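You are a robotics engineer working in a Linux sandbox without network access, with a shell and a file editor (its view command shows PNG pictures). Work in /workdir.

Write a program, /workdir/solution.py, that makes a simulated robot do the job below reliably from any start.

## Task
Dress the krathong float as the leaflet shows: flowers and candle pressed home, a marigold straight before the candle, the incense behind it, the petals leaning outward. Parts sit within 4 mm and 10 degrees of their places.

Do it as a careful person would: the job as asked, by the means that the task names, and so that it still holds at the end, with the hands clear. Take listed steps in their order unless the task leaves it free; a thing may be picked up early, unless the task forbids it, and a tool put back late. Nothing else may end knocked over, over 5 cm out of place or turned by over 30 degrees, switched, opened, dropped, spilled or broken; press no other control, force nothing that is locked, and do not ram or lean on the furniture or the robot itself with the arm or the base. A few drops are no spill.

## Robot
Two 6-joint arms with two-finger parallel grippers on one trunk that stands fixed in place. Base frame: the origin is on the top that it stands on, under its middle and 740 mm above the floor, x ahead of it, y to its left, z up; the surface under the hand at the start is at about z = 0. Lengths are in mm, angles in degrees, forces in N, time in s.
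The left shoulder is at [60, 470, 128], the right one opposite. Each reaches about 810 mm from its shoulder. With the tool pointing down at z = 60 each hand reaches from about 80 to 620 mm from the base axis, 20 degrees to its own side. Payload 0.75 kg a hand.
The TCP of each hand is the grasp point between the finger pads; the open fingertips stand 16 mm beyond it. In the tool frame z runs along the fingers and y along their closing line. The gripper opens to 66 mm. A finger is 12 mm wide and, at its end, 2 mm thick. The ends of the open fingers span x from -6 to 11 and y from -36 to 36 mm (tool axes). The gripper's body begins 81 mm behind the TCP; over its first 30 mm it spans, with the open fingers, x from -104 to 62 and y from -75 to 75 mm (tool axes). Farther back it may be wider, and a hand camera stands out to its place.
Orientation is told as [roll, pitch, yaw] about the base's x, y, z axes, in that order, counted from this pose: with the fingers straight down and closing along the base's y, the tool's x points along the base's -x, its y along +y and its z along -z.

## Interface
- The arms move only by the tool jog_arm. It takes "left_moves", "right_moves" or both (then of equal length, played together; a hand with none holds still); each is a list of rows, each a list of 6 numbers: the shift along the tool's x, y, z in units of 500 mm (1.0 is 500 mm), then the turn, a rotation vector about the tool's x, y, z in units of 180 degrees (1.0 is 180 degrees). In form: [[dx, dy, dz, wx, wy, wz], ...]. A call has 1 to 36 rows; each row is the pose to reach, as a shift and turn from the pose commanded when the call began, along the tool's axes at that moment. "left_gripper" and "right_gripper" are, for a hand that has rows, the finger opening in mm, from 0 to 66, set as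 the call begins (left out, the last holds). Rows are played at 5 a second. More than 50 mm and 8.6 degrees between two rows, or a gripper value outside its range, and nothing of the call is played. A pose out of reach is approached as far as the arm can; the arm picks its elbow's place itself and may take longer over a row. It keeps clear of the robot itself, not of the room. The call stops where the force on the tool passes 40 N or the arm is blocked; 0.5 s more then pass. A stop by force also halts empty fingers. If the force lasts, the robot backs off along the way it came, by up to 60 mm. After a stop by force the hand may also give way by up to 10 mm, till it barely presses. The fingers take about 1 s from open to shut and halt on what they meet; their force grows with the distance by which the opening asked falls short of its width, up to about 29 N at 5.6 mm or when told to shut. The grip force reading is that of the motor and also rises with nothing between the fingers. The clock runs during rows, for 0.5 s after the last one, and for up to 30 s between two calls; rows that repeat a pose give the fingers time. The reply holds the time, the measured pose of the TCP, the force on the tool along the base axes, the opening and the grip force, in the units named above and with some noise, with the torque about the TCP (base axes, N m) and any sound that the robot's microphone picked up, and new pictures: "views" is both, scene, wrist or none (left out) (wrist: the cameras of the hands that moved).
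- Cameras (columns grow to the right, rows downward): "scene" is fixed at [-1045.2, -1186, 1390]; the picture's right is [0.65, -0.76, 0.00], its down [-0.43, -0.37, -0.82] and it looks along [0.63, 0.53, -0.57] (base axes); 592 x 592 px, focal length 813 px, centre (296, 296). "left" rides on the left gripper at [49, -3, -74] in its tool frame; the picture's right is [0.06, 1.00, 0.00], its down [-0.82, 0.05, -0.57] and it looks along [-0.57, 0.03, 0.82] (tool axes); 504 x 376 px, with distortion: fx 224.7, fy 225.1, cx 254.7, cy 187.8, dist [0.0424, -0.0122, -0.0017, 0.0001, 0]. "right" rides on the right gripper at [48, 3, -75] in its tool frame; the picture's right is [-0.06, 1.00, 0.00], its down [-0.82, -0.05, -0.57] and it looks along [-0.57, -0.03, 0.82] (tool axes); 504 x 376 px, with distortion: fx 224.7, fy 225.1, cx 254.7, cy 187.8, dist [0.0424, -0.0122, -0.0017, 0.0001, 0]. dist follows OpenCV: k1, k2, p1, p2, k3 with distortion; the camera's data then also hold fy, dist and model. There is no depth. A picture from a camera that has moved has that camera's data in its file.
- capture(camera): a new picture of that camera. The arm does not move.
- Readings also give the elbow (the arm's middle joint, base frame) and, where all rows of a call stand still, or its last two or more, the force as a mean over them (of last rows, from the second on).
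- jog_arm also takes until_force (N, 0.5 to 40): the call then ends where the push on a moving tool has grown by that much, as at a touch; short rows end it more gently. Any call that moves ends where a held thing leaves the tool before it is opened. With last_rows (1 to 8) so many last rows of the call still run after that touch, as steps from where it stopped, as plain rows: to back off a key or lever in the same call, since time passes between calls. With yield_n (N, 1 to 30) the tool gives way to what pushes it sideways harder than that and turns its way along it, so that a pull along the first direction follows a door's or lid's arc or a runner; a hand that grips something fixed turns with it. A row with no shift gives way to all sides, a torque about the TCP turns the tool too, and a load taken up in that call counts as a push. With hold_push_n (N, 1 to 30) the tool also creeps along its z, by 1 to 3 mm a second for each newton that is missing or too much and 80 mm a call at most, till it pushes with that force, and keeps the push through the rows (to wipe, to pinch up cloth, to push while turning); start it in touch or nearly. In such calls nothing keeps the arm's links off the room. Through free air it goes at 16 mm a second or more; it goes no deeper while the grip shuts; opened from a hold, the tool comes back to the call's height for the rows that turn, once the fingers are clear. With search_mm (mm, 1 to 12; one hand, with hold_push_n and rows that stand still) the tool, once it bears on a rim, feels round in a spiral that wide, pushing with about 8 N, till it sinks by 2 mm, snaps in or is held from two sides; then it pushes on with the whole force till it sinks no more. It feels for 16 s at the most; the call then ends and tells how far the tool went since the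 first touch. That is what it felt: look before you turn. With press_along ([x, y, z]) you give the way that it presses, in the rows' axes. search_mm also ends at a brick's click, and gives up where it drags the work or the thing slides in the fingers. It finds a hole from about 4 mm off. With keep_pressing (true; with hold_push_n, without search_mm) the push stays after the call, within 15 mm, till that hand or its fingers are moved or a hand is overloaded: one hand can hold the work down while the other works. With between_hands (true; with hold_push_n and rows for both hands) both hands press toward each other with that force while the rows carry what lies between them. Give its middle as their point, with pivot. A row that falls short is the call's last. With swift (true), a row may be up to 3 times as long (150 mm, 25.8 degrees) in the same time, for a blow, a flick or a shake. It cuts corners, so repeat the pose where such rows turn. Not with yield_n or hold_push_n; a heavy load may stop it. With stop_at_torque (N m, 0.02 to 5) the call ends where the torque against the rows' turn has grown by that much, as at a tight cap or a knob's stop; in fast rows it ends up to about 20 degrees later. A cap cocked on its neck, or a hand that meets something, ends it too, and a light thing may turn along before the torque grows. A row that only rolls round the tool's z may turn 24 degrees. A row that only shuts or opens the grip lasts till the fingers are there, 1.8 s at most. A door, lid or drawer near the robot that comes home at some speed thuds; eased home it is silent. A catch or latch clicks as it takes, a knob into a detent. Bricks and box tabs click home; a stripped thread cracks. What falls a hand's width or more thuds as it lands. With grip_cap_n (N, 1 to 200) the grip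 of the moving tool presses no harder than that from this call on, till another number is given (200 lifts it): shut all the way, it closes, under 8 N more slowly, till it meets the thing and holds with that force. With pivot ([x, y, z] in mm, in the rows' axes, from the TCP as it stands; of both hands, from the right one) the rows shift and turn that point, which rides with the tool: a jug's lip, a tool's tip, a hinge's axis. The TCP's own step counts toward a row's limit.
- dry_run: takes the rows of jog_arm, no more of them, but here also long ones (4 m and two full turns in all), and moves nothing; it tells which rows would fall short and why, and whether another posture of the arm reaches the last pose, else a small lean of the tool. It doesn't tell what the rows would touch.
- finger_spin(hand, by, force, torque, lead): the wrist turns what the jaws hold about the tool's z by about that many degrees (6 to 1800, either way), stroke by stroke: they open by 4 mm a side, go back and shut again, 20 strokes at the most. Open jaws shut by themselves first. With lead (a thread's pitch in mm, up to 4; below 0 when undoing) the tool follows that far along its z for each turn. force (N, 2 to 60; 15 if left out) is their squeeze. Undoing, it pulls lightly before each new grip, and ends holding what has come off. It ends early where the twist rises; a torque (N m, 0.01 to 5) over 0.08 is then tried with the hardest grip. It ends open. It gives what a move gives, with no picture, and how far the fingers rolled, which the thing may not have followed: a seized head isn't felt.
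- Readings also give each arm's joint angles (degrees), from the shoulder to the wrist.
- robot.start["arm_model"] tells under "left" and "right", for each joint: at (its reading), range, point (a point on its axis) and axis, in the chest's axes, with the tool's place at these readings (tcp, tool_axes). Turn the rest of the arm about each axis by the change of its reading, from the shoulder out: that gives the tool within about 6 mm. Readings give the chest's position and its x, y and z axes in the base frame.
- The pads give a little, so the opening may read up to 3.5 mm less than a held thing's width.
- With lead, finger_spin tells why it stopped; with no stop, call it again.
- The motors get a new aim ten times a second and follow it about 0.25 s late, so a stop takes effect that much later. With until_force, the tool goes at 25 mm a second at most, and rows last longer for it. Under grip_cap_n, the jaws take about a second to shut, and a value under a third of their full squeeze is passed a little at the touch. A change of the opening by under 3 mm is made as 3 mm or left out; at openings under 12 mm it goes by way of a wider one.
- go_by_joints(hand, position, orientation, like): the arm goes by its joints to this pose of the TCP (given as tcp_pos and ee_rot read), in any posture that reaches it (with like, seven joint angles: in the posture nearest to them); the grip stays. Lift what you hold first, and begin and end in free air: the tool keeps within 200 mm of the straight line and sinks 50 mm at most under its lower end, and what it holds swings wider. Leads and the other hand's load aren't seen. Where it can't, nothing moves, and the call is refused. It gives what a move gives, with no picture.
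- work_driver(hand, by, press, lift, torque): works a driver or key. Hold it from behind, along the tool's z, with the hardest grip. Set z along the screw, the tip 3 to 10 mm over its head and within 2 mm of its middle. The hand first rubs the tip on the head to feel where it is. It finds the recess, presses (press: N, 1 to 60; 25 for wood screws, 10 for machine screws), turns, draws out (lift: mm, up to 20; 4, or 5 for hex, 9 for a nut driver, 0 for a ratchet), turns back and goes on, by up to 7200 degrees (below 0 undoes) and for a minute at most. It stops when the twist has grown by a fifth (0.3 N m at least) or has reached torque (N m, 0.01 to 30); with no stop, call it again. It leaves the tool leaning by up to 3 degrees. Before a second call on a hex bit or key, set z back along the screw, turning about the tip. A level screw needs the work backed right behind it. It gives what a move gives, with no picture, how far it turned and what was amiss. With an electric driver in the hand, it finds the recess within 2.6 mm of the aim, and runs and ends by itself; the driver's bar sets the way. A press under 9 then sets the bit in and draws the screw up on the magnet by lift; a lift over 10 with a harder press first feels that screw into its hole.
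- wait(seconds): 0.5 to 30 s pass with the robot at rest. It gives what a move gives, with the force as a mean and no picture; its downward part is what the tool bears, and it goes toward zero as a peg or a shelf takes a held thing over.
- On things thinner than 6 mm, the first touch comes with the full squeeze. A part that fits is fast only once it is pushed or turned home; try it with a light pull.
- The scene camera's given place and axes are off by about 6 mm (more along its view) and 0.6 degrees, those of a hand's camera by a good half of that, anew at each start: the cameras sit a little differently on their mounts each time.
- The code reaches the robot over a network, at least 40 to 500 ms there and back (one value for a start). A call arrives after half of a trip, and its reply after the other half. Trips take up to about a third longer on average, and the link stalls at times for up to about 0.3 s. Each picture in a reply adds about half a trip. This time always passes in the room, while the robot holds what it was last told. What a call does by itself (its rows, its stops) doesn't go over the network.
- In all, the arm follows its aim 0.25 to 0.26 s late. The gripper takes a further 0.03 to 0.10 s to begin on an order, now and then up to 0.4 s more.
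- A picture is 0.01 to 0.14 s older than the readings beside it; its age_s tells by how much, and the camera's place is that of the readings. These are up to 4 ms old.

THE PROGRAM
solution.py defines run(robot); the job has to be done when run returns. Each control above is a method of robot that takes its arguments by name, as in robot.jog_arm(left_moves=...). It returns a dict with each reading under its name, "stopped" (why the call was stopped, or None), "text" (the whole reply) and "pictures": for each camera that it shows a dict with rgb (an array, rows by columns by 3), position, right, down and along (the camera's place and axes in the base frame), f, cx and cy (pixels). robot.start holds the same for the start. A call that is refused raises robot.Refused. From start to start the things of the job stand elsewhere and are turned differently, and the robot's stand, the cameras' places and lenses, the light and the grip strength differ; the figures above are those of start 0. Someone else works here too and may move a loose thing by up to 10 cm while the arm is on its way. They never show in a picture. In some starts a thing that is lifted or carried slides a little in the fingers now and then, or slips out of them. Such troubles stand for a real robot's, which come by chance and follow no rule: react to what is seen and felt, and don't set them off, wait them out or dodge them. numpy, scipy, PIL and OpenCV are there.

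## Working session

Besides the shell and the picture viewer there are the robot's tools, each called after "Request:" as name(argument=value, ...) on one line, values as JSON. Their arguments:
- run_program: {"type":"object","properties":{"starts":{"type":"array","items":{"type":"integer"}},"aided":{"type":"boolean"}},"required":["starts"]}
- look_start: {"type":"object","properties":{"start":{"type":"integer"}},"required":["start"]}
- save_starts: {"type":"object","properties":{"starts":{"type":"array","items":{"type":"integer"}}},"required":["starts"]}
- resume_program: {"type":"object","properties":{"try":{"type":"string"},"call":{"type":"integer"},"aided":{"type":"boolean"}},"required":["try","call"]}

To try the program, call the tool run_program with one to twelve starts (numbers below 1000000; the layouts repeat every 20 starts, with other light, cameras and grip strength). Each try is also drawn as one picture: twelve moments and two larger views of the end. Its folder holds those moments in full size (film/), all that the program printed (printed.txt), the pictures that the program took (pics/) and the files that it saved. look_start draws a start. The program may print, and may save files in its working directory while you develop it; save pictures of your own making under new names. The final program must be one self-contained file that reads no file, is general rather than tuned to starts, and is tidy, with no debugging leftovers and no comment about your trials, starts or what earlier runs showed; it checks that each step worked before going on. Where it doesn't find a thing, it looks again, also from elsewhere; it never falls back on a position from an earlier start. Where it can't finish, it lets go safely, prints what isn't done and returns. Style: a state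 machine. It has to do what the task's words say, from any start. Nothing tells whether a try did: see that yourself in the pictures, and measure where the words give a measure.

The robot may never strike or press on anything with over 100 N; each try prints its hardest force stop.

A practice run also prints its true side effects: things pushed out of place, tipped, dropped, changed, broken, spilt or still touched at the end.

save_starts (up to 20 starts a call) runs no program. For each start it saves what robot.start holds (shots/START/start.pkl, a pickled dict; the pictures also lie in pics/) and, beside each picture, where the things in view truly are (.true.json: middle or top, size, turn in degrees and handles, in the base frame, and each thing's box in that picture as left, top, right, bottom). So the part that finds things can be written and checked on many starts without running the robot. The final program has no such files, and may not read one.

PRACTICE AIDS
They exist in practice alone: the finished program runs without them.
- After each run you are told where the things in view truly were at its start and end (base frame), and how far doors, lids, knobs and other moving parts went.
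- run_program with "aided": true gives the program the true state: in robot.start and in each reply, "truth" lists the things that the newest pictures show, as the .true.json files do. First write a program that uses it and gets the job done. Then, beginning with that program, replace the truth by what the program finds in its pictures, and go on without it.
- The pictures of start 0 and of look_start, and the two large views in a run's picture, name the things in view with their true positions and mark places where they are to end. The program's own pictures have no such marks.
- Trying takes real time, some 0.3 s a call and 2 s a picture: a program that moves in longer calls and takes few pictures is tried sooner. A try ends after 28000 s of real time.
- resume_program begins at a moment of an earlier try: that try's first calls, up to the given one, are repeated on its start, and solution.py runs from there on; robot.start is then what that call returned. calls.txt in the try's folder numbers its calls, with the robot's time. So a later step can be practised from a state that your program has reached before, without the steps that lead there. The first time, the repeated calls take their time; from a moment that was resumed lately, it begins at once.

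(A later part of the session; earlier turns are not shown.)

```bash
cd /workdir; cat src/c_vision.py src/d_hand.py
```

```text
# ---------------------------------------------------------------- pictures

def ramp(value, zero, one):
    return np.clip((value - zero) / (one - zero), 0.0, 1.0)


def sample(image, pixels):
    """The image's values at any array of pixel positions."""
    pixels = np.asarray(pixels, np.float32)
    count = pixels.size // 2
    grid = np.zeros((count // 64 + 1, 64, 2), np.float32)
    grid.reshape(-1, 2)[:count] = pixels.reshape(-1, 2)
    values = cv2.remap(image, grid, None, cv2.INTER_LINEAR).reshape((-1,) + image.shape[2:])
    return values[:count].reshape(pixels.shape[:-1] + image.shape[2:])


class View:
    """An undistorted picture, its colours relative to the table's, and the camera's pose."""

    def __init__(self, picture, pose, white):
        self.pose, self.focal = pose, picture["f"]
        self.centre = vec(picture["cx"], picture["cy"]) - 0.5
        lens = np.array([[self.focal, 0, self.centre[0]], [0, picture["fy"], self.centre[1]], [0, 0, 1]])
        self.matrix = lens.copy()
        self.matrix[1, 1] = self.focal
        self.size = vec(*picture["rgb"].shape[1::-1])
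        maps = cv2.initUndistortRectifyMap(lens, np.asarray(picture["dist"], float), None, self.matrix,
                                           picture["rgb"].shape[1::-1], cv2.CV_32FC1)
        self.raw = cv2.remap(picture["rgb"].astype(np.float32), *maps, cv2.INTER_LINEAR)
        self.cover = []     # bodies close before the camera: the fingers and what they hold
        self.paint(white)

    def paint(self, white):
        self.rgb = self.raw / np.float32(white)
        self.masks, self.marks = {}, None
        red, green, blue = np.moveaxis(cv2.GaussianBlur(self.rgb, (0, 0), 0.7) + 0.015, 2, 0)
        self.bright = np.maximum(np.maximum(red, green), blue)
        self.red, self.blue = np.log(red / green), np.log(blue / green)

    def mask(self, colour):
        """How surely each pixel has this colour, from 0 to 1."""
        if colour not in self.masks:
            self.masks[colour] = np.minimum.reduce(COLOURS[colour](self)).astype(np.float32)
        return self.masks[colour]

    def project(self, points):
        local = apply(inverse(self.pose), points)
        return local[..., :2] / np.maximum(local[..., 2:], 1.0) * self.focal + self.centre

    def shows(self, pixels, border=4):
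        return ((pixels > border) & (pixels < self.size - 1 - border)).all(axis=-1)

    def rays(self, pixels):
        slopes = (np.asarray(pixels, float) - self.centre) / self.focal
        return np.concatenate([slopes, np.ones_like(slopes[..., :1])], -1) @ self.pose[:3, :3].T

    def on_level(self, pixels, height):
        rays = self.rays(pixels)
        return self.pose[:3, 3] + rays * (height - self.pose[2, 3]) / np.minimum(rays[..., 2:], -1e-3)

    def share(self, colour, points):
        """How much of the colour shows at each point."""
        return sample(self.mask(colour), self.project(points))

    def free_of(self, bodies):
        """A mask of what neither these convex bodies nor the hand hide."""
        free = 1 - cv2.morphologyEx(self.mask("black"), cv2.MORPH_OPEN, np.ones((15, 15), np.uint8))
        for body in self.cover + bodies:
            pixels = self.project(body)
            if np.abs(pixels).max() < 5000:
                cv2.fillConvexPoly(free, cv2.convexHull(np.round(pixels).astype(np.int32)), 0.0)
        return cv2.erode(free, np.ones((5, 5), np.uint8))

    def in_sight(self, points, free):
        pixels = self.project(points)
        return self.shows(pixels, 10) & (sample(free, pixels) > 0.5)

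    def spots(self):
        """Centres and areas of small dark marks on a lighter ground."""
        if self.marks is not None:
            return self.marks
        grey = self.rgb[..., :2].mean(axis=2)
        ground = cv2.morphologyEx(grey, cv2.MORPH_CLOSE, np.ones((15, 15), np.uint8))
        dark = (grey < 0.6 * ground).astype(np.uint8)
        faint = (grey < 0.82 * ground) & (cv2.dilate(dark, np.ones((11, 11), np.uint8)) == 0)
        count, labels, boxes, _ = cv2.connectedComponentsWithStats(dark | faint)
        found = []
        for label, (x, y, width, height, area) in enumerate(boxes[1:count], 1):
            if not (2 < area < 1200 and self.shows(vec(x, y)) and self.shows(vec(x + width, y + height))):
                continue
            window = np.s_[y - 3:y + height + 3, x - 3:x + width + 3]
            core = (labels[window] == label).astype(np.uint8)
            near = cv2.dilate(core, np.ones((5, 5), np.uint8)) > 0
            around = grey[window][(cv2.dilate(core, np.ones((7, 7), np.uint8)) > 0) & ~near]
            level = np.median(around) + 1e-3
            weight = ramp(grey[window], 0.85 * level, 0.15 * level) * near
            if level > 0.25 and np.percentile(around, 5) > 0.55 * level and weight.sum() > 0.08 * area:
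                rows, columns = np.mgrid[window]
                found.append([(weight * columns).sum() / weight.sum(), (weight * rows).sum() / weight.sum(),
                              weight.sum()])
        self.marks = np.array(found).reshape(-1, 3)
        return self.marks


COLOURS = {
    "black": lambda v: [ramp(v.bright, 0.62, 0.48), ramp(np.abs(v.red), 0.42, 0.28),
                        ramp(np.abs(v.blue), 0.55, 0.4)],
    "cloth": lambda v: [ramp(v.bright, 0.5, 0.65), ramp(np.abs(v.red), 0.16, 0.08), ramp(np.abs(v.blue), 0.2, 0.1)],
    "cream": lambda v: [ramp(v.bright, 0.85, 1.1), ramp(v.red, -0.01, -0.035), ramp(v.blue, 0.09, 0.03)],
    "pale": lambda v: [ramp(v.rgb[..., 0], 0.4, 0.55), ramp(v.red, -0.22, -0.12), ramp(v.red, 0.14, 0.06)],
    "wood": lambda v: [ramp(v.red, 0.1, 0.24), ramp(v.blue, 0.0, -0.08), ramp(v.blue, -0.85, -0.65)],
    "orange": lambda v: [ramp(v.red, 0.3, 0.4), ramp(v.blue, -0.55, -0.85)],
    "yellow": lambda v: [ramp(v.red, 0.45, 0.35), ramp(v.red, 0.0, 0.1), ramp(v.blue, -0.5, -0.8)],
    "purple": lambda v: [ramp(v.red, 0.2, 0.4), ramp(v.blue, 0.2, 0.5)],
    "red": lambda v: [ramp(v.red, 0.5, 0.9), ramp(v.blue, 0.5, 0.3), ramp(v.blue, -0.45, -0.25)],
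    "green": lambda v: [ramp(v.red, -0.02, -0.18), ramp(v.blue + v.red, -0.35, -0.55)],
    "other": lambda v: [1 - v.mask("green")],
}


def silhouette(view, corners, spacing=4.0):
    """Points along the outline of a convex body, with the outward normals in the picture."""
    pixels = view.project(corners)
    order = cv2.convexHull(pixels.astype(np.float32), returnPoints=False).ravel()
    sides = pixels[np.roll(order, -1)] - pixels[order]
    spans = np.linalg.norm(sides, axis=1) + 1e-9
    ends = np.cumsum(spans)
    along = np.linspace(0, ends[-1], int(np.clip(ends[-1] / spacing, 12, 400)), endpoint=False) + 0.5
    side = np.minimum(np.searchsorted(ends, along), len(order) - 1)
    part = (1 - (ends[side] - along) / spans[side])[:, None]
    points = corners[order[side]] * (1 - part) + corners[np.roll(order, -1)[side]] * part
    return points, sides[side][:, ::-1] * vec(1, -1) / spans[side, None]


def trace(view, points, normals, colour, reach, ground=None):
    """Where the colour ends across an expected outline: rows of point, normal and found pixel."""
    shown = view.shows(view.project(points))
    points, normals, pixels = points[shown], normals[shown], view.project(points[shown])
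    steps = np.arange(-reach - 3.0, reach + 3.1, 0.5)
    lines = pixels[:, None] + normals[:, None] * steps[:, None]
    inside = sample(view.mask(colour), lines) > 0.5
    ends = inside[:, 6:-7] & ~inside[:, 7:-6] & inside[:, 3:-10] & ~inside[:, 11:-2]
    at = np.where(ends, np.abs(steps[6:-7] + 0.25), np.inf).argmin(axis=1)
    rows = np.arange(len(points))
    window = lines[rows[:, None], at[:, None] + np.arange(14)]
    colours = sample(view.rgb, window)
    inner, outer = colours[:, 1:4].mean(axis=1), colours[:, -4:-1].mean(axis=1)
    contrast = ((inner - outer) ** 2).sum(axis=1) + 1e-9
    filled = np.einsum("nkc,nc->nk", colours[:, 3:11] - outer[:, None], inner - outer) / contrast[:, None]
    found = window[:, 3] + normals * (0.5 * np.clip(filled, 0, 1).sum(axis=1, keepdims=True) - 0.25)
    beyond = window[:, -1]
    free = sample(view.mask(ground), beyond) > 0.5 if ground else sample(view.mask("black"), beyond) < 0.5
    good = ends[rows, at] & free & view.shows(found, 10) & (contrast > 0.002)
    return np.c_[points, normals, found, np.ones(len(points))][good]


def trace_shade(view, points, normals, reach, hues):
    """Like trace, where pale ground meets a darker mark whose red lies between two bounds."""
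    steps = np.arange(-reach - 3.0, reach + 3.1, 0.5)
    lines = view.project(points)[:, None] + normals[:, None] * steps[:, None]
    level, hue = sample(view.rgb[..., 0].copy(), lines), sample(view.red, lines)[:, 9:-3]
    fall = level[:, :-4] - level[:, 4:]
    before, here, after = fall[:, 3:-5], fall[:, 4:-4], fall[:, 5:-3]
    edges = ((here >= before) & (here > after) & (level[:, 8:-4] < 0.78 * level[:, 1:-11])
             & (sample(view.mask("pale"), lines)[:, 1:-11] > 0.5) & (hue > hues[0]) & (hue < hues[1]))
    at = (np.arange(len(points)), np.where(edges, np.abs(steps[6:-6]), np.inf).argmin(axis=1))
    finer = 0.25 * (after[at] - before[at]) / np.maximum(2 * here[at] - before[at] - after[at], 1e-6)
    found = lines[:, 6:-6][at] + normals * finer[:, None]
    return np.c_[points, normals, found, np.ones(len(points))][edges[at]]


def trace_rise(view, points, normal, reach):
    """Like trace, where the picture gets brighter most steeply along one direction."""
    steps = np.arange(-reach - 2.0, reach + 2.1, 0.5)
    pixels = view.project(points)
    level = sample(view.rgb[..., 0] + view.rgb[..., 2], pixels[:, None] + normal * steps[:, None])
    rise = np.maximum(level[:, 4:] - level[:, :-4], 0)
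    share = (rise / (level[:, 4:] + level[:, :-4] + 0.1))[:, 1:-1]
    weights = rise ** 2 * (np.abs(np.arange(rise.shape[1]) - 1 - share.argmax(axis=1)[:, None]) <= 4) + 1e-12
    found = pixels + normal * (weights @ steps[2:-2] / weights.sum(axis=1))[:, None]
    return np.c_[points, np.tile(normal, (len(points), 1)), found, np.ones(len(points))][share.max(axis=1) > 0.08]


def colour_steps(view, pixel, along, before, beyond):
    """Where the colour changes abruptly along a direction: pairs of distance from a pixel and strength."""
    steps = np.arange(-before - 2.5, beyond + 2.6, 0.5)
    band = pixel + steps[:, None, None] * along + np.arange(-2.5, 3)[:, None] * along[::-1] * vec(1, -1)
    colours = cv2.GaussianBlur(sample(view.rgb, band).mean(axis=1), (1, 7), 1.0)
    change = np.linalg.norm(colours[4:] - colours[:-4], axis=1)
    strength = 10 * change / (np.linalg.norm(colours[2:-2], axis=1) + 0.15)
    found = []
    for k in range(3, len(change) - 3):
        if strength[k] > 0.5 and change[k - 3:k + 4].argmax() == 3:
            finer = 0.25 * (change[k + 1] - change[k - 1]) / (2 * change[k] - change[k - 1] - change[k + 1])
            found.append((steps[k + 2] + finer, strength[k]))
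    return found


def trace_pin(view, pose, start, radius, channels):
    """Follow a thin pin from this far above its point to where it ends; return that pixel."""
    point, shaft = view.project(apply(pose, [[0, 0, 0], [0, 0, start]]))
    span, along = length(point - shaft), unit(point - shaft)
    across = along[::-1] * vec(1, -1)
    steps, sides = np.arange(0, span + 36, 0.5), np.arange(-20, 20.1, 0.5)
    pixels = shaft + steps[:, None, None] * along + sides[:, None] * across
    strip = cv2.GaussianBlur(sample(view.rgb, pixels) @ np.float32(channels), (0, 0), 1.0)
    gap = int(2 * radius * view.focal / length(pose[:3, 3] - view.pose[:3, 3])) + 5
    beside = np.stack([np.roll(strip, gap, axis=1), np.roll(strip, -gap, axis=1)])
    ridge, step_up = strip - beside.max(axis=0), strip - beside.min(axis=0)
    lines = np.array([first + slope * steps for first in np.arange(-6, 6.1, 0.25)
                      for slope in np.arange(-0.16, 0.17, 0.02)])
    cells = np.stack(np.broadcast_arrays(2 * (lines - sides[0]), 2 * steps), -1)
    on_shaft = steps < max(0.8 * span, 6)
    best = np.maximum(sample(ridge, cells[:, on_shaft]), 0).sum(axis=1).argmax()
    if np.percentile(sample(ridge, cells[best, on_shaft]), 70) < 0.12:
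        return None
    heights = sample(step_up, cells[best])
    level = np.median(heights[on_shaft])
    end = int((heights < 0.5 * level).argmax())
    at_hole = end >= 10 and sum(channels) < 0 and heights[end - 8:end].max() > 1.45 * level
    if end < 10 or at_hole or not view.shows(pixels[end, 40], 12):
        return None
    return shaft + (steps[end] - 0.25) * along + lines[best, end - 6] * across


def weighted(rows, weight):
    rows[:, 7] = weight
    return rows


def pin_down(points, pixels, weight):
    """Rows like those of trace for points that were found in both directions."""
    return np.vstack([np.c_[points, np.tile(normal, (len(points), 1)), pixels, np.full(len(points), weight)]
                      for normal in np.eye(2)])


class Fit:
    """A body's pose, moved from a guess until its features lie where the picture shows them.

    match(pose, reach) gives the rows of trace; spread tells how far the guess may be off
    (a shift along and a turn about the axes of frame).
    """

    def __init__(self, view, guess, match, spread, reaches, frame):
        self.change, self.pose = np.zeros(6), guess
        prior = np.diag(1 / np.square(spread))
        for reach in reaches:
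            self.rows = rows = match(self.pose, reach)
            body = apply(inverse(self.pose), rows[:, :3])
            for softness in (reach, reach / 2, reach / 4, reach / 4):
                points = apply(self.pose, body)
                pixels = view.project(points)
                self.misses = ((rows[:, 5:7] - pixels) * rows[:, 3:5]).sum(axis=1)
                slant = -((pixels - view.centre) * rows[:, 3:5]).sum(axis=1)
                depth = apply(inverse(view.pose), points)[:, 2:]
                push = np.c_[rows[:, 3:5] * view.focal, slant] / depth @ view.pose[:3, :3].T @ frame[:3, :3]
                lever = apply(inverse(frame), points) - self.change[:3]
                slopes = np.c_[push, np.radians(np.cross(lever, push))]
                weights = rows[:, 7] / (1 + (self.misses / max(softness, 0.6)) ** 2)
                self.information = slopes.T @ (slopes * weights[:, None]) + prior
                self.change += np.linalg.solve(self.information,
                                               slopes.T @ (weights * self.misses) - prior @ self.change)
                self.pose = frame @ shift(self.change[:3]) @ rot(self.change[3:]) @ inverse(frame) @ guess
        self.count = int((np.abs(self.misses) < 1.2).sum())
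        self.doubt = np.sqrt(np.diag(np.linalg.inv(self.information)))


# ---------------------------------------------------------------- the hands

FINGER_EDGE = np.array([[-5.4, -1.0], [-2.6, 15.2], [7.6, 15.2], [20.4, -22.0]])     # tool x, z
FINGER = np.array([[2 + x * half, y, z] for z, half, thick in ((16, 5.5, 2), (-30, 19.5, 17))
                   for x in (-1, 1) for y in (0, thick)])
JOINT_ERROR = vec(0.8, 0.8, 3.0, 2.0, 4.0)          # usual offsets of joints 2 to 6, degrees


def camera_pose(picture):
    pose = shift(picture["position"])
    pose[:3, :3] = Rotation.from_matrix(np.transpose([picture[k] for k in ("right", "down", "along")])).as_matrix()
    return pose


def table_colour(views):
    """The commonest colour on the work area."""
    area = np.array([[x, y, 0.0] for x in range(120, 480, 8) for y in range(-420, 420, 8)])
    colours = np.vstack([sample(v.raw, p[v.shows(p) & (p[:, 1] < v.centre[1])])
                         for v in views for p in [v.project(area)]]) + 1.0
    logs = np.log(colours)
    marks = np.c_[logs[:, 1] / 0.25, (logs[:, [0, 2]] - logs[:, 1:2]) / 0.04]
    plain = marks[::7][np.abs(marks[::7, 1:]).max(axis=1) < 9]
    votes = [(np.abs(marks - mark).max(axis=1) < 1).sum() for mark in plain]
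    return np.median(colours[np.abs(marks - plain[np.argmax(votes)]).max(axis=1) < 1.5], axis=0)


class Hand(Arm):
    """An arm with its camera. It learns from pictures where its fingers truly are."""

    def __init__(self, robot, side):
        super().__init__(robot, side)
        self.mount = self.stated_mount = inverse(self.read) @ camera_pose(robot.start["pictures"][side])
        self.white = np.full(3, 160.0)
        self.offsets = np.zeros(6)      # true joint angles less the read ones
        self.model_doubt = vec(10.0, 4.0)       # of the height and the tilt
        self.trim = np.zeros(6)         # what the last picture added to the model
        self.trimmed_at = None
        self.part = None                # what it holds

    def model(self, read, offsets):
        q = self.solve(read)
        return self.forward(q + offsets) @ inverse(self.forward(q)) @ read

    def true(self, read):
        return nudge(self.model(read, self.offsets), self.trim)

    def reading_for(self, pose):
        return self.model(nudge(pose, -self.trim), -self.offsets)

    @property
    def pose(self):
        return self.true(self.read)

    def go(self, pose, step=25.0, **options):
        """Straight to a true pose."""
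        self.follow(self.straight(self.read, self.reading_for(pose), step), **options)

    def creep(self, point, goal):
        """Lower a point of the tool to a place nearly below it.

        Only the shoulder and the wrist move, since the other joints stick too much for small steps.
        The shoulder's motion shakes the wrist free, so that it trails its aim by its sag alone.
        """
        q, aim, lags = self.solve(self.read), self.solve(self.command), self.lags

        def miss(change):
            pose = self.forward(q + vec(0, change[0], 0, change[1], change[2], 0))
            return (apply(self.true(pose), point) - goal) * vec(1, 1, 0.2)
        drop, roll, pitch = least_squares(miss, vec(0.1, 0, 0), bounds=([0, -5, -4], [5, 5, 4])).x
        if lags:
            lags = lags + [aim - q]
            aim[3:5] = (q + np.mean(lags, axis=0))[3:5]
        else:
            aim += (vec(0, 1, 0, 0, 0, 0) - self.load) * PLAY
        steps = int(drop / 0.4) + 2
        self.play([aim + vec(0, drop * k / steps, 0, roll, pitch, 0) for k in range(steps + 1)])
        self.load, self.lags = vec(0, 1, 0, 0, 0, 0), lags or [self.solve(self.command) - self.solve(self.read)]
        note('creep', vec(drop, roll, pitch), 'left over', goal - apply(self.pose, point))

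    def holds(self):
        return self.part is not None and self.width > self.part.kind.widths[0]

    def look(self):
        """A view from where the hand is now."""
        picture = self.robot.capture(camera=self.side)["pictures"][self.side]
        self.read, kept = camera_pose(picture) @ inverse(self.stated_mount), 0.0
        if self.trimmed_at is not None:
            moved = difference(self.read, self.trimmed_at)
            kept = np.exp(-length(moved[:3]) / 250 - length(moved[3:]) / 60)
        self.trim, self.trimmed_at = self.trim * kept, self.read if kept else None
        view = View(picture, self.pose @ self.mount, self.white)
        view.read, view.doubt = self.read, self.model_doubt * np.sqrt(1.02 - kept ** 2)
        view.cover = [apply(self.pose, (FINGER + vec(0, self.width / 2, 0)) * vec(1, side, 1)) for side in (-1, 1)]
        if self.part:
            view.cover += [apply(self.part.pose, body) for body in (self.part.kind.body, self.part.kind.stem)]
        note(view)
        return view

    def level(self, view, pose):
        """Take the height and tilt at which a flat thing appears as the hand's own error."""
        tcp = self.pose[:3, 3]
        tilt = np.r_[np.zeros(3), np.degrees(np.cross(pose[:3, 2], UP))]
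        pose = nudge(pose, tilt, tcp)
        self.trim, self.trimmed_at = self.trim + tilt - np.r_[0, 0, pose[2, 3], 0, 0, 0], self.read
        moved = self.pose @ self.mount @ inverse(view.pose)
        view.pose, view.cover = moved @ view.pose, [apply(moved, body) for body in view.cover]
        return flat(pose[0, 3], pose[1, 3], heading(pose[:, 0]))

    def find_fingers(self, views):
        """Find the camera's place on the hand from the outline of the open fingertips."""
        view = copy.copy(views[0])
        view.pose, view.raw = self.mount, np.max([v.raw for v in views], axis=0)
        view.paint(self.white)

        def match(pose, reach):
            rows = []
            for side in (-0.5, 0.5):
                edge = np.insert(FINGER_EDGE, 1, side * self.width, axis=1)
                points, normals = silhouette(view, apply(pose, edge), 2.0)
                tip = apply(inverse(pose), points)[:, 2] > 0
                rows.append(trace(view, points[tip], normals[tip], "black", reach))
            return np.vstack(rows)
        fit = Fit(view, np.eye(4), match, vec(6, 3, 6, 0.1, 0.1, 0.2), (20, 10, 4, 2), shift(self.mount[:3, 3]))
        if fit.count < 40:
            raise Trouble("the fingertips do not show clearly")
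        self.mount = inverse(fit.pose) @ self.mount

    def calibrate(self, views):
        """Find the joint offsets that put the table level and at zero in all these levelled views."""
        def errors(offsets):
            found = []
            for view in views:
                error = self.model(view.read, np.r_[0, offsets]) @ self.mount @ inverse(view.pose)
                found += [apply(error, view.pose[:3, 3])[2] - view.pose[2, 3], *np.degrees(error[:2, 2]) / 0.3]
            return np.r_[found, offsets / JOINT_ERROR]
        self.offsets = np.r_[0, least_squares(errors, self.offsets[1:]).x]
        self.model_doubt, self.trim, self.trimmed_at = vec(2.0, 0.7), np.zeros(6), None
```

```bash
cd /workdir; cat src/e_parts.py
```

```text
# ---------------------------------------------------------------- the parts
# A part's origin is the point of its pin or tab, with z up; a petal leans toward its x.

BLADE = shift(0, 0, 18) @ rot_y(10.5)
BLADE_OUTLINE = ((0, 26), (10, 26), (20, 26), (32, 22), (44, 18), (55.5, 9.5), (67, 1))     # height, half width
SLIDES = vec(0, 4, 8, 12, 16)               # how far a petal may have slid out of the fingers,
SLIDE_TOLLS = vec(0, 2, 2, 3, 4.5)          # and how unlikely that is, as a logarithm


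def ring(radius, height, count=12):
    angles = np.arange(count) * 2 * np.pi / count
    return np.c_[radius * np.cos(angles), radius * np.sin(angles), np.full(count, height)]


def box(half_x, half_y, low, high):
    return np.array([[x, y, z] for x in (-half_x, half_x) for y in (-half_y, half_y) for z in (low, high)], float)


def rod(radius, low, high):
    return np.vstack([ring(radius, z) for z in np.linspace(low, high, int((high - low) / 5) + 2)])


def pompom(radius, half_height, middle, squareness):
    """A flower head: something between a ball and a cube."""
    sphere = np.vstack([ring(np.cos(a), np.sin(a), 24) for a in np.radians(np.arange(-80, 81, 20))])
    sphere /= np.linalg.norm(sphere, squareness, axis=1, keepdims=True)
    return sphere * vec(radius, radius, half_height) + vec(0, 0, middle)


def blade():
    return apply(BLADE, [[x, y * width, z] for z, width in BLADE_OUTLINE
                         for x in (-2, 2.3) for y in (-1, -0.5, 0, 0.5, 1)])


def grips(yaws, reach, *choices, frame=np.eye(4)):
    """Tolls and tool poses for a part: each choice is a height on it and a lean, the best one first.

    The part lies this far along the fingers.
    """
    return [(0.3 * rank, frame @ hand_pose(height * UP, yaw, lean) @ shift(-1, 0, -reach))
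            for rank, (height, lean) in enumerate(choices) for yaw in yaws]


@dataclass
class Kind:
    name: str
    side: str               # the hand that sets it
    colour: str
    body: np.ndarray        # points all over what shows of it when it stands
    stem: np.ndarray        # and over its pin or tab
    depth: float            # how deep it stands in its rack and in the slice
    snaps: bool
    grips: list             # tolls and tool poses in which to take it when it stands
    opening: float          # to go round it and to let it go
    shut: float             # the opening asked to hold it; flowers would be crushed by less
    squeeze: float          # the grip's greatest force
    widths: tuple           # the least and the greatest opening that reads when it is held
    pin: tuple = ()         # where its pin shows above the point, its radius, and the colour weights that find it


SQUARE, ROUND = range(0, 360, 90), range(0, 360, 12)
KINDS = {kind.name: kind for kind in (
    Kind("marigold", "right", "orange", pompom(15.9, 11.4, 32.4, 3.0), rod(1.4, 0, 21), 20, True,
         grips(SQUARE, 9, (33, 35)), 42, 21, 20, (21.8, 36), (9, 1.4, (0, -1, 0))),
    Kind("amaranth", "right", "purple", pompom(11.1, 11.0, 31.3, 2.7), rod(1.4, 0, 21), 20, True,
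         grips(SQUARE, 9.5, (32, 35)), 30, 13.8, 14, (14.4, 26), (11, 1.4, (0, -1, 0))),
    Kind("candle", "right", "yellow", rod(6.8, 20.2, 90), rod(1.8, 0, 20), 20, True,
         grips(ROUND, 2, (68, 32)), 26, 0, 20, (9, 16), (10, 1.8, (0, -1, 0))),
    Kind("incense", "right", "wood", rod(2.45, 45, 140), rod(1.5, 0, 45), 22, False,
         grips(ROUND, 3, (88, 28), (106, 22), (131, 14)), 15, 0, 28, (1.8, 7), (30, 1.5, (1, -1, 0))),
    Kind("petal", "left", "green", blade(), box(1.3, 10, 0, 18), 18, False,
         grips((-90, 90), 0, (44, 0), (44, 12), (44, 24), (44, -12), frame=BLADE @ shift(0.45, 0, 0)),
         26, 0, 20, (2.5, 9)))}


class Part:
    """A part on a pin, placed relative to whatever holds it: a rack, a hand, the slice or the table."""

    spread = vec(2, 0.8, 0.7, 1.5, 2.5, 0.5)        # how far it may have moved in the fingers

    def __init__(self, kind, holder, local):
        self.kind, self.holder, self.local = KINDS[kind], holder, local
        self.rack, self.place = holder, local       # where it belongs until it is set
        self.gripped = None     # how it sat in the hand when that was last sure
        self.doubts = 0         # how often it was not found in its place
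        self.tried = []         # the grips that have been tried on it

    @property
    def pose(self):
        return self.holder.pose @ self.local

    def backed(self, grip, distance):
        """A tool pose on the part, drawn back along the part's length."""
        return shift(self.pose[:3, 2] * distance) @ grip

    def hover(self, grip):
        """Where the hand stops to look before it goes to a grip, with the fingertips above the part."""
        extra = max(self.kind.body[:, 2].max() - grip[2, 3] - 27, 0) * bool(self.kind.pin)
        return self.backed(shift(unit((self.pose @ grip)[:3, 0] * vec(1, 1, 0)) * extra / 2) @ self.pose @ grip, 55 + extra)

    def squared(self, local):
        """The turn by which closing fingers lay the part in their middle plane."""
        return np.cross(local[:3, 2], unit(local[:3, 2] * vec(1, 0, 1)))

    def taken_by(self, hand, spot):
        """Pass into a hand whose fingers meet at this spot."""
        local = inverse(hand.pose) @ self.pose
        spot = apply(local, spot)
        self.holder, self.local = hand, nudge(local, np.r_[0, -spot[1], 0, np.degrees(self.squared(local))], spot)
        self.gripped = self.local
        return self

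    def match(self, view, pose, reach):
        return weighted(trace(view, *silhouette(view, apply(pose, self.kind.body), 3.0), self.kind.colour, reach), 0.12)

    def shown(self, view):
        """The share of the part that has its colour in the view, of what the fingers leave to see."""
        body = self.kind.body
        points = apply(self.pose, 0.75 * body + 0.25 * body.mean(axis=0))
        free = view.shows(view.project(points)) * (1 - view.share("black", points))
        return float((view.share(self.kind.colour, points) * free).sum() / max(free.sum(), 5))

    def stands(self, view):
        """Whether the part shows in its place to the hand that has just let go of it."""
        return self.shown(view) > (0.5 if self.kind.snaps else 0.08)

    def axes(self, view):
        """The axes along which spread is told."""
        return rot_z(heading(view.pose[:, 2]))

    def match_held(self, view, pose, reach):
        return self.match(view, pose, reach)

    def ends(self, view, pose, frame):
        """Rows like those of trace for the marks that tell where the part's point is, and how far it has slid."""
        point = trace_pin(view, pose, *self.kind.pin)
        return None if point is None else pin_down(np.zeros((1, 3)), [point], 6.0), 0.0

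    def slid(self, distance):
        """The part's pose if it has slid this far out along the fingers."""
        return self.holder.pose @ shift(0, 0, distance) @ self.gripped

    def track_in_hand(self, view):
        """Find how the part sits between the fingers, starting from how it was gripped."""
        frame = shift(self.holder.pose[:3, 3]) @ self.axes(view)
        fit = Fit(view, self.pose, lambda pose, reach: self.match_held(view, pose, reach), self.spread, (14, 6, 3),
                  frame)
        ends, slide = self.ends(view, fit.pose, frame)
        if ends is not None:
            def match(pose, reach):
                return np.vstack([self.match_held(view, pose, reach), np.c_[apply(pose, ends[:, :3]), ends[:, 3:]]])
            fit = Fit(view, self.slid(slide), match, self.spread, (20, 6, 3), frame)
        note('in hand', fit.change, 'slide', slide, fit.count, len(fit.misses), ends is not None and fit.misses[-len(ends):])
        if length((fit.change / self.spread)) < 6:
            self.local = inverse(self.holder.pose) @ fit.pose

    def bumped(self, error):
        """The point has met something, and was this much higher than it seemed."""
        self.local = self.gripped = inverse(self.holder.pose) @ raised(self.pose, error)


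class Petal(Part):
    """A petal is held by its faces, so the hand's camera sees only the strip of its near edge."""

    spread = vec(0.4, 1.2, 1.6, 1.5, 0.8, 0.6)
    votes = 0       # for the side to which a loose petal is taken to bend

    def claim(self, views, place):
        """How well the petal is accounted for elsewhere than lying at this place."""
        if self.holder is not self.rack or self.doubts > 1:
            return 0.0
        return min(self.shown(view) for view in views) + min(length((self.pose[:3, 3] - place)[:2]), 60) / 100

    def locate(self, view, spread, width=52.0):
        """Find a petal, squeezed to this width and bent either way, by its outline; tell whether that fits."""
        bodies = [body * vec(1, width / 52, 1) for body in (self.kind.body, self.kind.stem)]
        points, steps = apply(self.pose, np.vstack(bodies)), np.linspace(-2, 2, 9) * spread[1]
        moves = sorted((view.pose[:3, :3] @ vec(x, y, 0) for x in steps for y in steps), key=length)
        guess = shift(max(moves, key=lambda move: view.share("green", points + move).mean() - length(move) / 300))
        guess = guess @ self.pose

        def match(pose, reach):
            return weighted(np.vstack([trace(view, *silhouette(view, apply(pose, body), 3.0), "green", reach, "other")
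                                       for body in bodies]), 0.3)
        fits = [Fit(view, pose, match, spread, (16, 8, 4, 2), guess @ BLADE @ shift(0, 0, 25))
                for pose in (guess, guess @ BLADE @ rot_z(180) @ inverse(BLADE))]
        expected = len(silhouette(view, apply(guess, bodies[0]), 3.0)[0])
        note('locate', [fit.count for fit in fits], expected, self.votes, (guess - self.pose)[:3, 3], fits[0].change)
        if max(fit.count for fit in fits) < 0.6 * expected:
            return False
        self.votes += fits[0].count - fits[1].count
        self.local, self.votes = inverse(self.holder.pose) @ fits[self.votes < 0].pose, abs(self.votes)
        return True

    def stands(self, view):
        beyond = apply(self.pose @ BLADE, [[11, y, z] for y in (-15, 0, 15) for z in (25, 35, 45)])
        note('beyond', float(view.share("green", beyond).mean()))
        return super().stands(view) and view.share("green", beyond).mean() < 0.5

    def backed(self, grip, distance):
        return shift((self.pose @ BLADE)[:3, 2] * distance) @ grip

    def squared(self, local):
        face = (local @ BLADE)[:3, 0]
        return np.cross(face, vec(0, np.sign(face[1]), 0))

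    def axes(self, view):
        return shift(-(self.pose @ BLADE)[:3, 3]) @ self.pose @ BLADE

    def edge(self, view, pose, *corners):
        """Corners of the outline on the camera's side, in the part's frame."""
        near = np.sign(apply(inverse(pose), view.pose[:3, 3])[1])
        return apply(BLADE, [[0, near * BLADE_OUTLINE[k][1], BLADE_OUTLINE[k][0]] for k in corners])

    def match_held(self, view, pose, reach):
        low, high = apply(pose, self.edge(view, pose, 2, 4))
        middle, rows = low + (high - low) * np.linspace(0.08, 0.62, 14)[:, None], []
        across = unit(view.project(high) - view.project(low))[::-1] * vec(1, -1)
        for face in np.outer((-2, 2), (pose @ BLADE)[:3, 0]):
            outward = np.sign(across @ (view.project(low + face) - view.project(low)))
            rows.append(trace_rise(view, middle + face, outward * across, min(reach, 6) / 2 + 0.5))
        return weighted(np.vstack(rows), 0.5)

    def bumped(self, error):
        super().bumped(error)
        self.spread = vec(0.4, 1.0, 1.5, 5.0, 0.8, 0.6)

    def ends(self, view, pose, frame):
        """The strip has three marks: the apex, the widest point, where it turns pale, and the base."""
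        marks = self.edge(view, pose, 6, 2, 0)
        marks[0, 1] *= -1
        apex, widest, _ = view.project(apply(pose, marks))
        down = unit(widest - apex)

        def distances(pose):
            return (view.project(apply(pose, marks)) - apex) @ down
        expected = np.array([distances(self.slid(slide)) for slide in SLIDES])
        scatter = np.array([distances(frame @ nudge(np.eye(4), move) @ inverse(frame) @ self.slid(0)) - expected[0]
                            for move in np.diag(self.spread)[1:4]])
        steps = colour_steps(view, apex, down, 45 - expected[0, 0], expected[0, 2] + 35)
        found, noise, slide = read_marks(steps, expected, scatter.T @ scatter)
        rows = [[*marks[k], *down, *(apex + distance * down), 1.2 / noise[k] ** 2] for k, distance in found.items()]
        return np.array(rows) if rows else None, slide


def read_marks(steps, expected, covariance):
    """Take colour steps along a petal's strip for its marks, in the likeliest way.

    expected holds the marks' distances after each of SLIDES. Gives the distances of the marks that show, their
    errors and the slide. The two lower marks may merge into one; the strip between the marks is plain.
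    """
    upper = [step for step in steps if step[0] < expected[-1, 0] + 25] + [None]
    lower = [step for step in steps if step[0] > expected[-1, 1] - 30] + [None]
    best = (-np.inf, {}, None, 0.0)
    for apex, widest, base in itertools.product(upper, lower, lower):
        if not (widest or base) or widest and base and not 0 <= base[0] - widest[0] < 22:
            continue
        found = {k: step[0] for k, step in enumerate((apex, widest, base)) if step}
        noise, used = vec(0.8, 0.5, 2.5 if base is widest else 0.65), {apex, widest, base} - {None}
        passed = [strength for distance, strength in set(steps) - used
                  if found.get(0, expected[-1, 0] + 10) < distance < max(found.values())]
        evidence = (sum(min(np.log(strength / 0.3), 2.6) for _, strength in used) + 1.7 * (base is widest)
                    - np.log(np.maximum(passed, 1)).sum())
        spread = (covariance + np.diag(noise ** 2))[np.ix_([*found], [*found])]
        misses = [*found.values()] - expected[:, [*found]]
        merits = (1.5 * evidence - np.log(np.linalg.det(spread / 25)) / 2 - SLIDE_TOLLS
                  - 5 * np.log1p((misses @ np.linalg.inv(spread) * misses).sum(axis=1) / 7))
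        if merits.max() > best[0]:
            best = (merits.max(), found, noise, np.average(SLIDES, weights=np.exp(merits - merits.max())))
    return best[1:]
```

```bash
cd /workdir; cat src/f_things.py
```

```text
# ---------------------------------------------------------------- the slice and the racks

SLICE_RADIUS, SLICE_TOP, RACK_TOP = 89.0, 36.0, 26.0
HEAD_WEIGHT, RIM_WEIGHT, SLOT_WEIGHT, HOLE_WEIGHT = 0.02, 0.15, 0.4, 10.0
GRID_STEP, GRID_CORNER, GRID_SIZE = 3.0, vec(-30.0, -620.0), (230, 420)


def plan_view(views, score, height):
    """The views' scores laid out on a level plane, as seen from above."""
    cells = np.stack(np.meshgrid(*map(np.arange, GRID_SIZE), indexing="ij"), -1) * GRID_STEP + GRID_CORNER
    points = np.dstack([cells, np.full(GRID_SIZE, height)])
    total, seen = np.zeros(GRID_SIZE, np.float32), np.zeros(GRID_SIZE, np.float32)
    for view in views:
        pixels = view.project(points).astype(np.float32)
        steep = (view.pose[2, 3] - height) / np.linalg.norm(points - view.pose[:3, 3], axis=2)
        weight = view.shows(pixels) * ramp(steep, 0.3, 0.8) * cv2.remap(1 - view.mask("black"), pixels, None, 1)
        total += weight * cv2.remap(score(view), pixels, None, 1)
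        seen += weight
    return total / np.maximum(seen, 0.5)


class Thing:
    """Something loose that stands flat on the table."""

    pose, neighbours = None, ()
    margins, least = (8, 26), 0.15      # the band round it that should not have its colours, and the score to beat

    def covers(self, point):
        return self.pose is not None and self.distance(apply(inverse(self.pose), point)) < 0

    def candidates(self, views, count=3):
        """The poses at which the thing's footprint best covers its colours."""
        chart = plan_view(views, self.score, self.top)
        cells = (np.stack(np.mgrid[-55:56, -55:56], -1) * GRID_STEP).reshape(-1, 2)
        scores = []
        for yaw in self.yaws:
            gap = self.distance(apply(rot_z(-yaw), np.c_[cells, np.zeros(len(cells))])).reshape(111, 111)
            stamp = (gap < -2) - 0.7 * ((gap > self.margins[0]) & (gap < self.margins[1]))
            scores.append(cv2.filter2D(chart, -1, stamp / (gap < -2).sum(), borderType=cv2.BORDER_CONSTANT))
        best, yaws = np.max(scores, axis=0), np.argmax(scores, axis=0)
        for _ in range(count):
            cell = np.unravel_index(best.argmax(), best.shape)
            if best[cell] > self.least:
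                yield flat(*(GRID_CORNER + GRID_STEP * vec(*cell)), self.yaws[yaws[cell]])
            cv2.circle(best, (int(cell[1]), int(cell[0])), 12, -9.0, -1)

    def fit(self, hand, view, guess, slack, reaches, match=None):
        spread = vec(slack, slack, view.doubt[0], view.doubt[1], view.doubt[1], slack / 2)
        return Fit(view, guess, lambda pose, reach: (match or self.match)(view, pose, reach), spread, reaches,
                   shift(hand.true(view.read)[:3, 3]))

    def track(self, hand, view):
        """Find the thing in a new view, where it was or wherever it has been moved to."""
        if self.pose is not None:
            for slack, reaches in ((3.0, (6, 3, 2)), (8.0, (20, 10, 4, 2))):
                if self.accept(hand, view, self.fit(hand, view, self.pose, slack, reaches)):
                    return True
        for guess in self.candidates([view]):
            if self.accept(hand, view, self.fit(hand, view, self.refine(hand, view, guess), 10.0, (12, 6, 3, 2))):
                return True
        return False

    def refine(self, hand, view, guess):
        return guess

    def accept(self, hand, view, fit):
        if not self.agrees(view, fit) or any(other.covers(fit.pose[:3, 3]) for other in self.neighbours):
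            return False
        self.pose = hand.level(view, fit.pose)
        note(self.name, self.pose[:2, 3], round(heading(self.pose[:, 0]), 1), 'trim', hand.trim[2:5], 'n', fit.count, 'doubt', fit.doubt.round(2).tolist())
        return True


class Seat:
    """A hole or slot in the slice; its x points outward, and it takes one kind of part."""

    def __init__(self, kind, pose):
        self.kind, self.pose, self.part = kind, raised(pose, SLICE_TOP), None
        self.doubtful = False       # whether its part was left without proof that it is home
        mouth = box(1.7, 10.55, 0, 0)[[0, 2, 6, 4]] if kind == "petal" else ring(2.32, 0)
        self.mouth, self.home = apply(self.pose, mouth), self.pose @ shift(0, 0, -KINDS[kind].depth)


class Slice(Thing):
    """The banana trunk slice. The candle's front is toward its -y."""

    name, top, yaws = "slice", SLICE_TOP, [0.0]
    handles = ring(77, SLICE_TOP, 8)        # where fingertips may press on it to draw it
    surface = np.vstack([ring(radius, SLICE_TOP, int(0.8 * radius)) for radius in np.arange(9.0, 90.0, 8.0)]
                        + [ring(SLICE_RADIUS, height, 60) for height in (12, 24)])

    def __init__(self):
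        self.seats = [Seat(("marigold", "amaranth")[k % 2], rot_z(45 * k) @ shift(53, 0, 0)) for k in range(8)]
        self.seats += [Seat("candle", shift(0, -13, 0))]
        self.seats += [Seat("incense", shift(x, y, 0)) for x, y in ((18, 12), (0, 19), (-18, 12))]
        self.seats += [Seat("petal", rot_z(22.5 + 45 * k) @ shift(79, 0, 0)) for k in range(8)]

    def distance(self, points):
        return np.linalg.norm(points[..., :2], axis=-1) - SLICE_RADIUS

    def score(self, view):
        cream = view.mask("cream")
        return cream - 0.6 * view.mask("cloth") * (1 - cream) - view.mask("wood")

    def parts(self):
        return [seat.part for seat in self.seats if seat.part]

    def free(self, view, pose):
        """A mask of what shows past the hand and the parts that stand in the slice."""
        return view.free_of([apply(pose @ part.local, part.kind.body) for part in self.parts()])

    def rim(self, view, pose, free):
        points, normals = silhouette(view, apply(pose, ring(SLICE_RADIUS - 2.5, SLICE_TOP, 90)), 5)
        shown = view.in_sight(points, free)
        return points[shown], normals[shown]

    def slot_edges(self, view, pose, free):
        edges = [np.hstack(silhouette(view, apply(pose, seat.mouth), 2.0)) for seat in self.seats
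                 if seat.kind == "petal" and not seat.part and view.shows(view.project(apply(pose, seat.mouth))).any()]
        edges = np.vstack(edges + [np.zeros((0, 5))])
        edges = edges[view.in_sight(edges[:, :3], free)]
        return edges[:, :3], -edges[:, 3:]

    def match_rim(self, view, pose, reach):
        return weighted(trace_shade(view, *self.rim(view, pose, self.free(view, pose)), reach, (-9, -0.08)), RIM_WEIGHT)

    def match_holes(self, view, pose, reach):
        points, pixels, spots = [], [], view.spots()
        for seat in self.seats if len(spots) else []:
            mouth = view.project(apply(pose, seat.mouth))
            if seat.part or seat.kind == "petal" or not view.shows(mouth).all():
                continue
            middle, area = (pose @ seat.pose)[:3, 3], cv2.contourArea(mouth.astype(np.float32))
            misses = np.linalg.norm(spots[:, :2] - view.project(middle), axis=1)
            misses[np.abs(spots[:, 2] - area) > 0.3 * area + 5] = np.inf
            if misses.min() < reach:
                points.append(middle)
                pixels.append(spots[misses.argmin(), :2])
        return pin_down(np.reshape(points, (-1, 3)), np.reshape(pixels, (-1, 2)), HOLE_WEIGHT)

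    def match(self, view, pose, reach):
        slots = trace_shade(view, *self.slot_edges(view, pose, self.free(view, pose)), reach, (-0.3, 0.3))
        heads = [weighted(part.match(view, pose @ part.local, max(reach, 4)), HEAD_WEIGHT)
                 for part in self.parts() if part.kind.snaps]
        return np.vstack([self.match_holes(view, pose, reach), self.match_rim(view, pose, reach),
                          weighted(slots, SLOT_WEIGHT)] + heads)

    def refine(self, hand, view, guess):
        """Centre a rough pose by the rim, then turn it until holes and parts are where they show."""
        guess = self.fit(hand, view, guess, 15.0, (25, 12, 6, 3), self.match_rim).pose
        spots = view.spots()[:, :2]
        holes = np.array([seat.pose[:3, 3] for seat in self.seats if not seat.part]).reshape(-1, 3)
        heads = [(part.kind.colour, apply(part.local, part.kind.body.mean(axis=0))) for part in self.parts()]
        scale = view.focal / length(guess[:3, 3] - view.pose[:3, 3])

        def merit(pose):
            gaps = np.linalg.norm(view.project(apply(pose, holes))[:, None] - spots, axis=2) / scale
            as_before = self.pose is not None and length(difference(pose, self.pose)[3:]) < 20
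            return (np.exp(-(gaps.min(axis=1, initial=99) / 4) ** 2).sum() + 0.4 * as_before
                    + 0.5 * sum(view.share(colour, apply(pose, head)) for colour, head in heads))
        return max((guess @ rot_z(yaw) for yaw in range(0, 360, 2)), key=merit)

    def gapes(self, view, seat):
        """Whether a seat shows as a dark mark with bare slice all round it."""
        mouth, middle = apply(self.pose, seat.mouth), (self.pose @ seat.pose)[:3, 3]
        around = apply(self.pose @ seat.pose, ring(5.5, 0) * vec(1, 2.7 if seat.kind == "petal" else 1, 1))
        inside = np.median(sample(view.bright, view.project(0.7 * middle + 0.3 * mouth)))
        note('gape', float(inside), float(view.share("pale", around).mean()))
        return inside < 0.3 and view.share("pale", around).mean() > 0.55

    def agrees(self, view, fit):
        """The rim and the open holes and slots are where the fit expects to see them."""
        heads, rim, slots, holes = (((fit.rows[:, 7] == weight) & (np.abs(fit.misses) < 1.3)).sum()
                                    for weight in (HEAD_WEIGHT, RIM_WEIGHT, SLOT_WEIGHT, HOLE_WEIGHT))
        free = self.free(view, fit.pose)
        points, normals = self.rim(view, fit.pose, free)
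        bare = (sample(view.mask("pale"), view.project(points) - 3 * normals) > 0.5).sum()
        middles = apply(fit.pose, [seat.pose[:3, 3] for seat in self.seats])
        wanted = view.in_sight(middles, cv2.erode(free, np.ones((5, 5), np.uint8))) & [not s.part for s in self.seats]
        around = sample(cv2.dilate(view.bright, np.ones((11, 11), np.uint8)), view.project(middles))
        faintest = 0.72 + 0.18 * ramp(np.linalg.norm(middles - view.pose[:3, 3], axis=1), 150, 260)
        dark = sample(cv2.erode(view.bright, np.ones((5, 5), np.uint8)), view.project(middles)) < faintest * around
        note('agree', heads, rim, bare, slots, holes // 2, wanted.sum(), (wanted & ~dark).sum())
        return (rim >= 0.45 * bare and heads / 2 + rim + slots + 5 * holes >= 30
                and (wanted & ~dark).sum() <= wanted.sum() // 6)


class Rack(Thing):
    """A wooden block with parts standing in it."""

    top, yaws = RACK_TOP, np.arange(-90.0, 90.0, 6.0)
    handles, shifted = np.array([[x, 0, RACK_TOP] for x in (-50, 0, 50)]), False

    def __init__(self, name, half, places):
        self.name, self.half = name, vec(*half)
        self.surface = np.array([[x, y, RACK_TOP] for x in np.linspace(-half[0], half[0], half[0] // 5 + 1)
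                                 for y in np.linspace(-half[1], half[1], half[1] // 5 + 1)])
        self.parts = [(Petal if kind == "petal" else Part)(kind, self, raised(place, RACK_TOP - KINDS[kind].depth))
                      for kind, place in places]

    def distance(self, points):
        return (np.abs(points[..., :2]) - self.half).max(axis=-1)

    def score(self, view):
        own = {part.kind.colour for part in self.parts}
        return view.mask("wood") - view.mask("cloth") + sum(view.mask(colour) * (1 if colour in own else -2)
                                                            for colour in ("orange", "purple", "green"))

    def outline(self, view, pose):
        points, normals = silhouette(view, apply(pose, box(*self.half, 0, RACK_TOP)))
        straight = (np.abs(apply(inverse(pose), points)[:, :2]) - self.half).min(axis=1) < -6
        return points[straight], normals[straight]

    def match(self, view, pose, reach):
        edges = weighted(trace(view, *self.outline(view, pose), "wood", reach, "cloth"), 0.5)
        return np.vstack([edges] + [part.match(view, pose @ part.local, reach) for part in self.parts
                                    if part.holder is self and self.pose is not None and reach < 25])

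    def refine(self, hand, view, guess):
        """Fit a rough pose by the edges and take the way round in which the parts show best."""
        guess = self.fit(hand, view, guess, 15.0, (25, 12, 6, 3)).pose
        return max((guess, guess @ rot_z(180)), key=lambda pose: self.parts_shown(view, pose))

    def parts_shown(self, view, pose):
        return sum(view.share(part.kind.colour, apply(pose @ part.local, part.kind.body)).mean()
                   for part in self.parts if part.holder is self and part.kind.name != "incense")

    def rise(self, view, point):
        """How far this point of the rack is surely off the table."""
        fit = Fit(view, self.pose, lambda pose, reach: self.match(view, pose, reach), vec(3, 3, 10, 4, 4, 2),
                  (20, 10, 4, 2), shift(point))
        note('rise', fit.change, fit.doubt, fit.count)
        return fit.change[2] - 2 * fit.doubt[2]

    def agrees(self, view, fit):
        """The edges fit in both directions, and no bare table shows inside them."""
        points, normals = self.outline(view, fit.pose)
        bare = (sample(view.mask("cloth"), view.project(points) - 4 * normals) > 0.5).sum()
        misses = np.abs(fit.misses[fit.rows[:, 7] == 0.5])
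        count = (misses < 1.5).sum()
        note('agree', count, len(misses), bare, fit.count, len(fit.misses))
        return count >= 15 and bare <= 0.1 * count and count > 0.7 * len(misses)


class Level(Thing):
    """A height at which a petal may lie flat. It also holds loose parts, in the base frame."""

    pose, yaws, margins, least = np.eye(4), np.arange(0.0, 360.0, 10.0), (3, 8), 0.8

    def __init__(self, height):
        self.top = height + 2.6

    def distance(self, points):
        half = np.interp(points[..., 0] + 25, *np.transpose(((-18, 10), (-0.1, 10)) + BLADE_OUTLINE))
        return np.maximum(np.abs(points[..., 1]) - half, np.abs(points[..., 0]) - 42.5)

    def score(self, view):
        return view.mask("green")

    def petal_at(self, place):
        return raised(place, self.top) @ shift(-25, 0, 0) @ rot_y(90) @ inverse(BLADE)


def make_racks():
    flowers = [(kind, shift(x, y, 0)) for kind, y in (("marigold", 27.5), ("amaranth", -27.5))
               for x in (-82.5, -27.5, 27.5, 82.5)]
    sticks = [("incense" if x > -75 else "candle", shift(x, 0, 0)) for x in (-75, -25, 25, 75)]
    petals = [("petal", flat(x + 1, y, 180) @ rot_y(3)) for x in (-87, -29, 29, 87) for y in (-45, 45)]
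    return (Rack("flower rack", (105, 50), flowers), Rack("stick rack", (100, 30), sticks),
            Rack("petal rack", (105, 75), petals))
```

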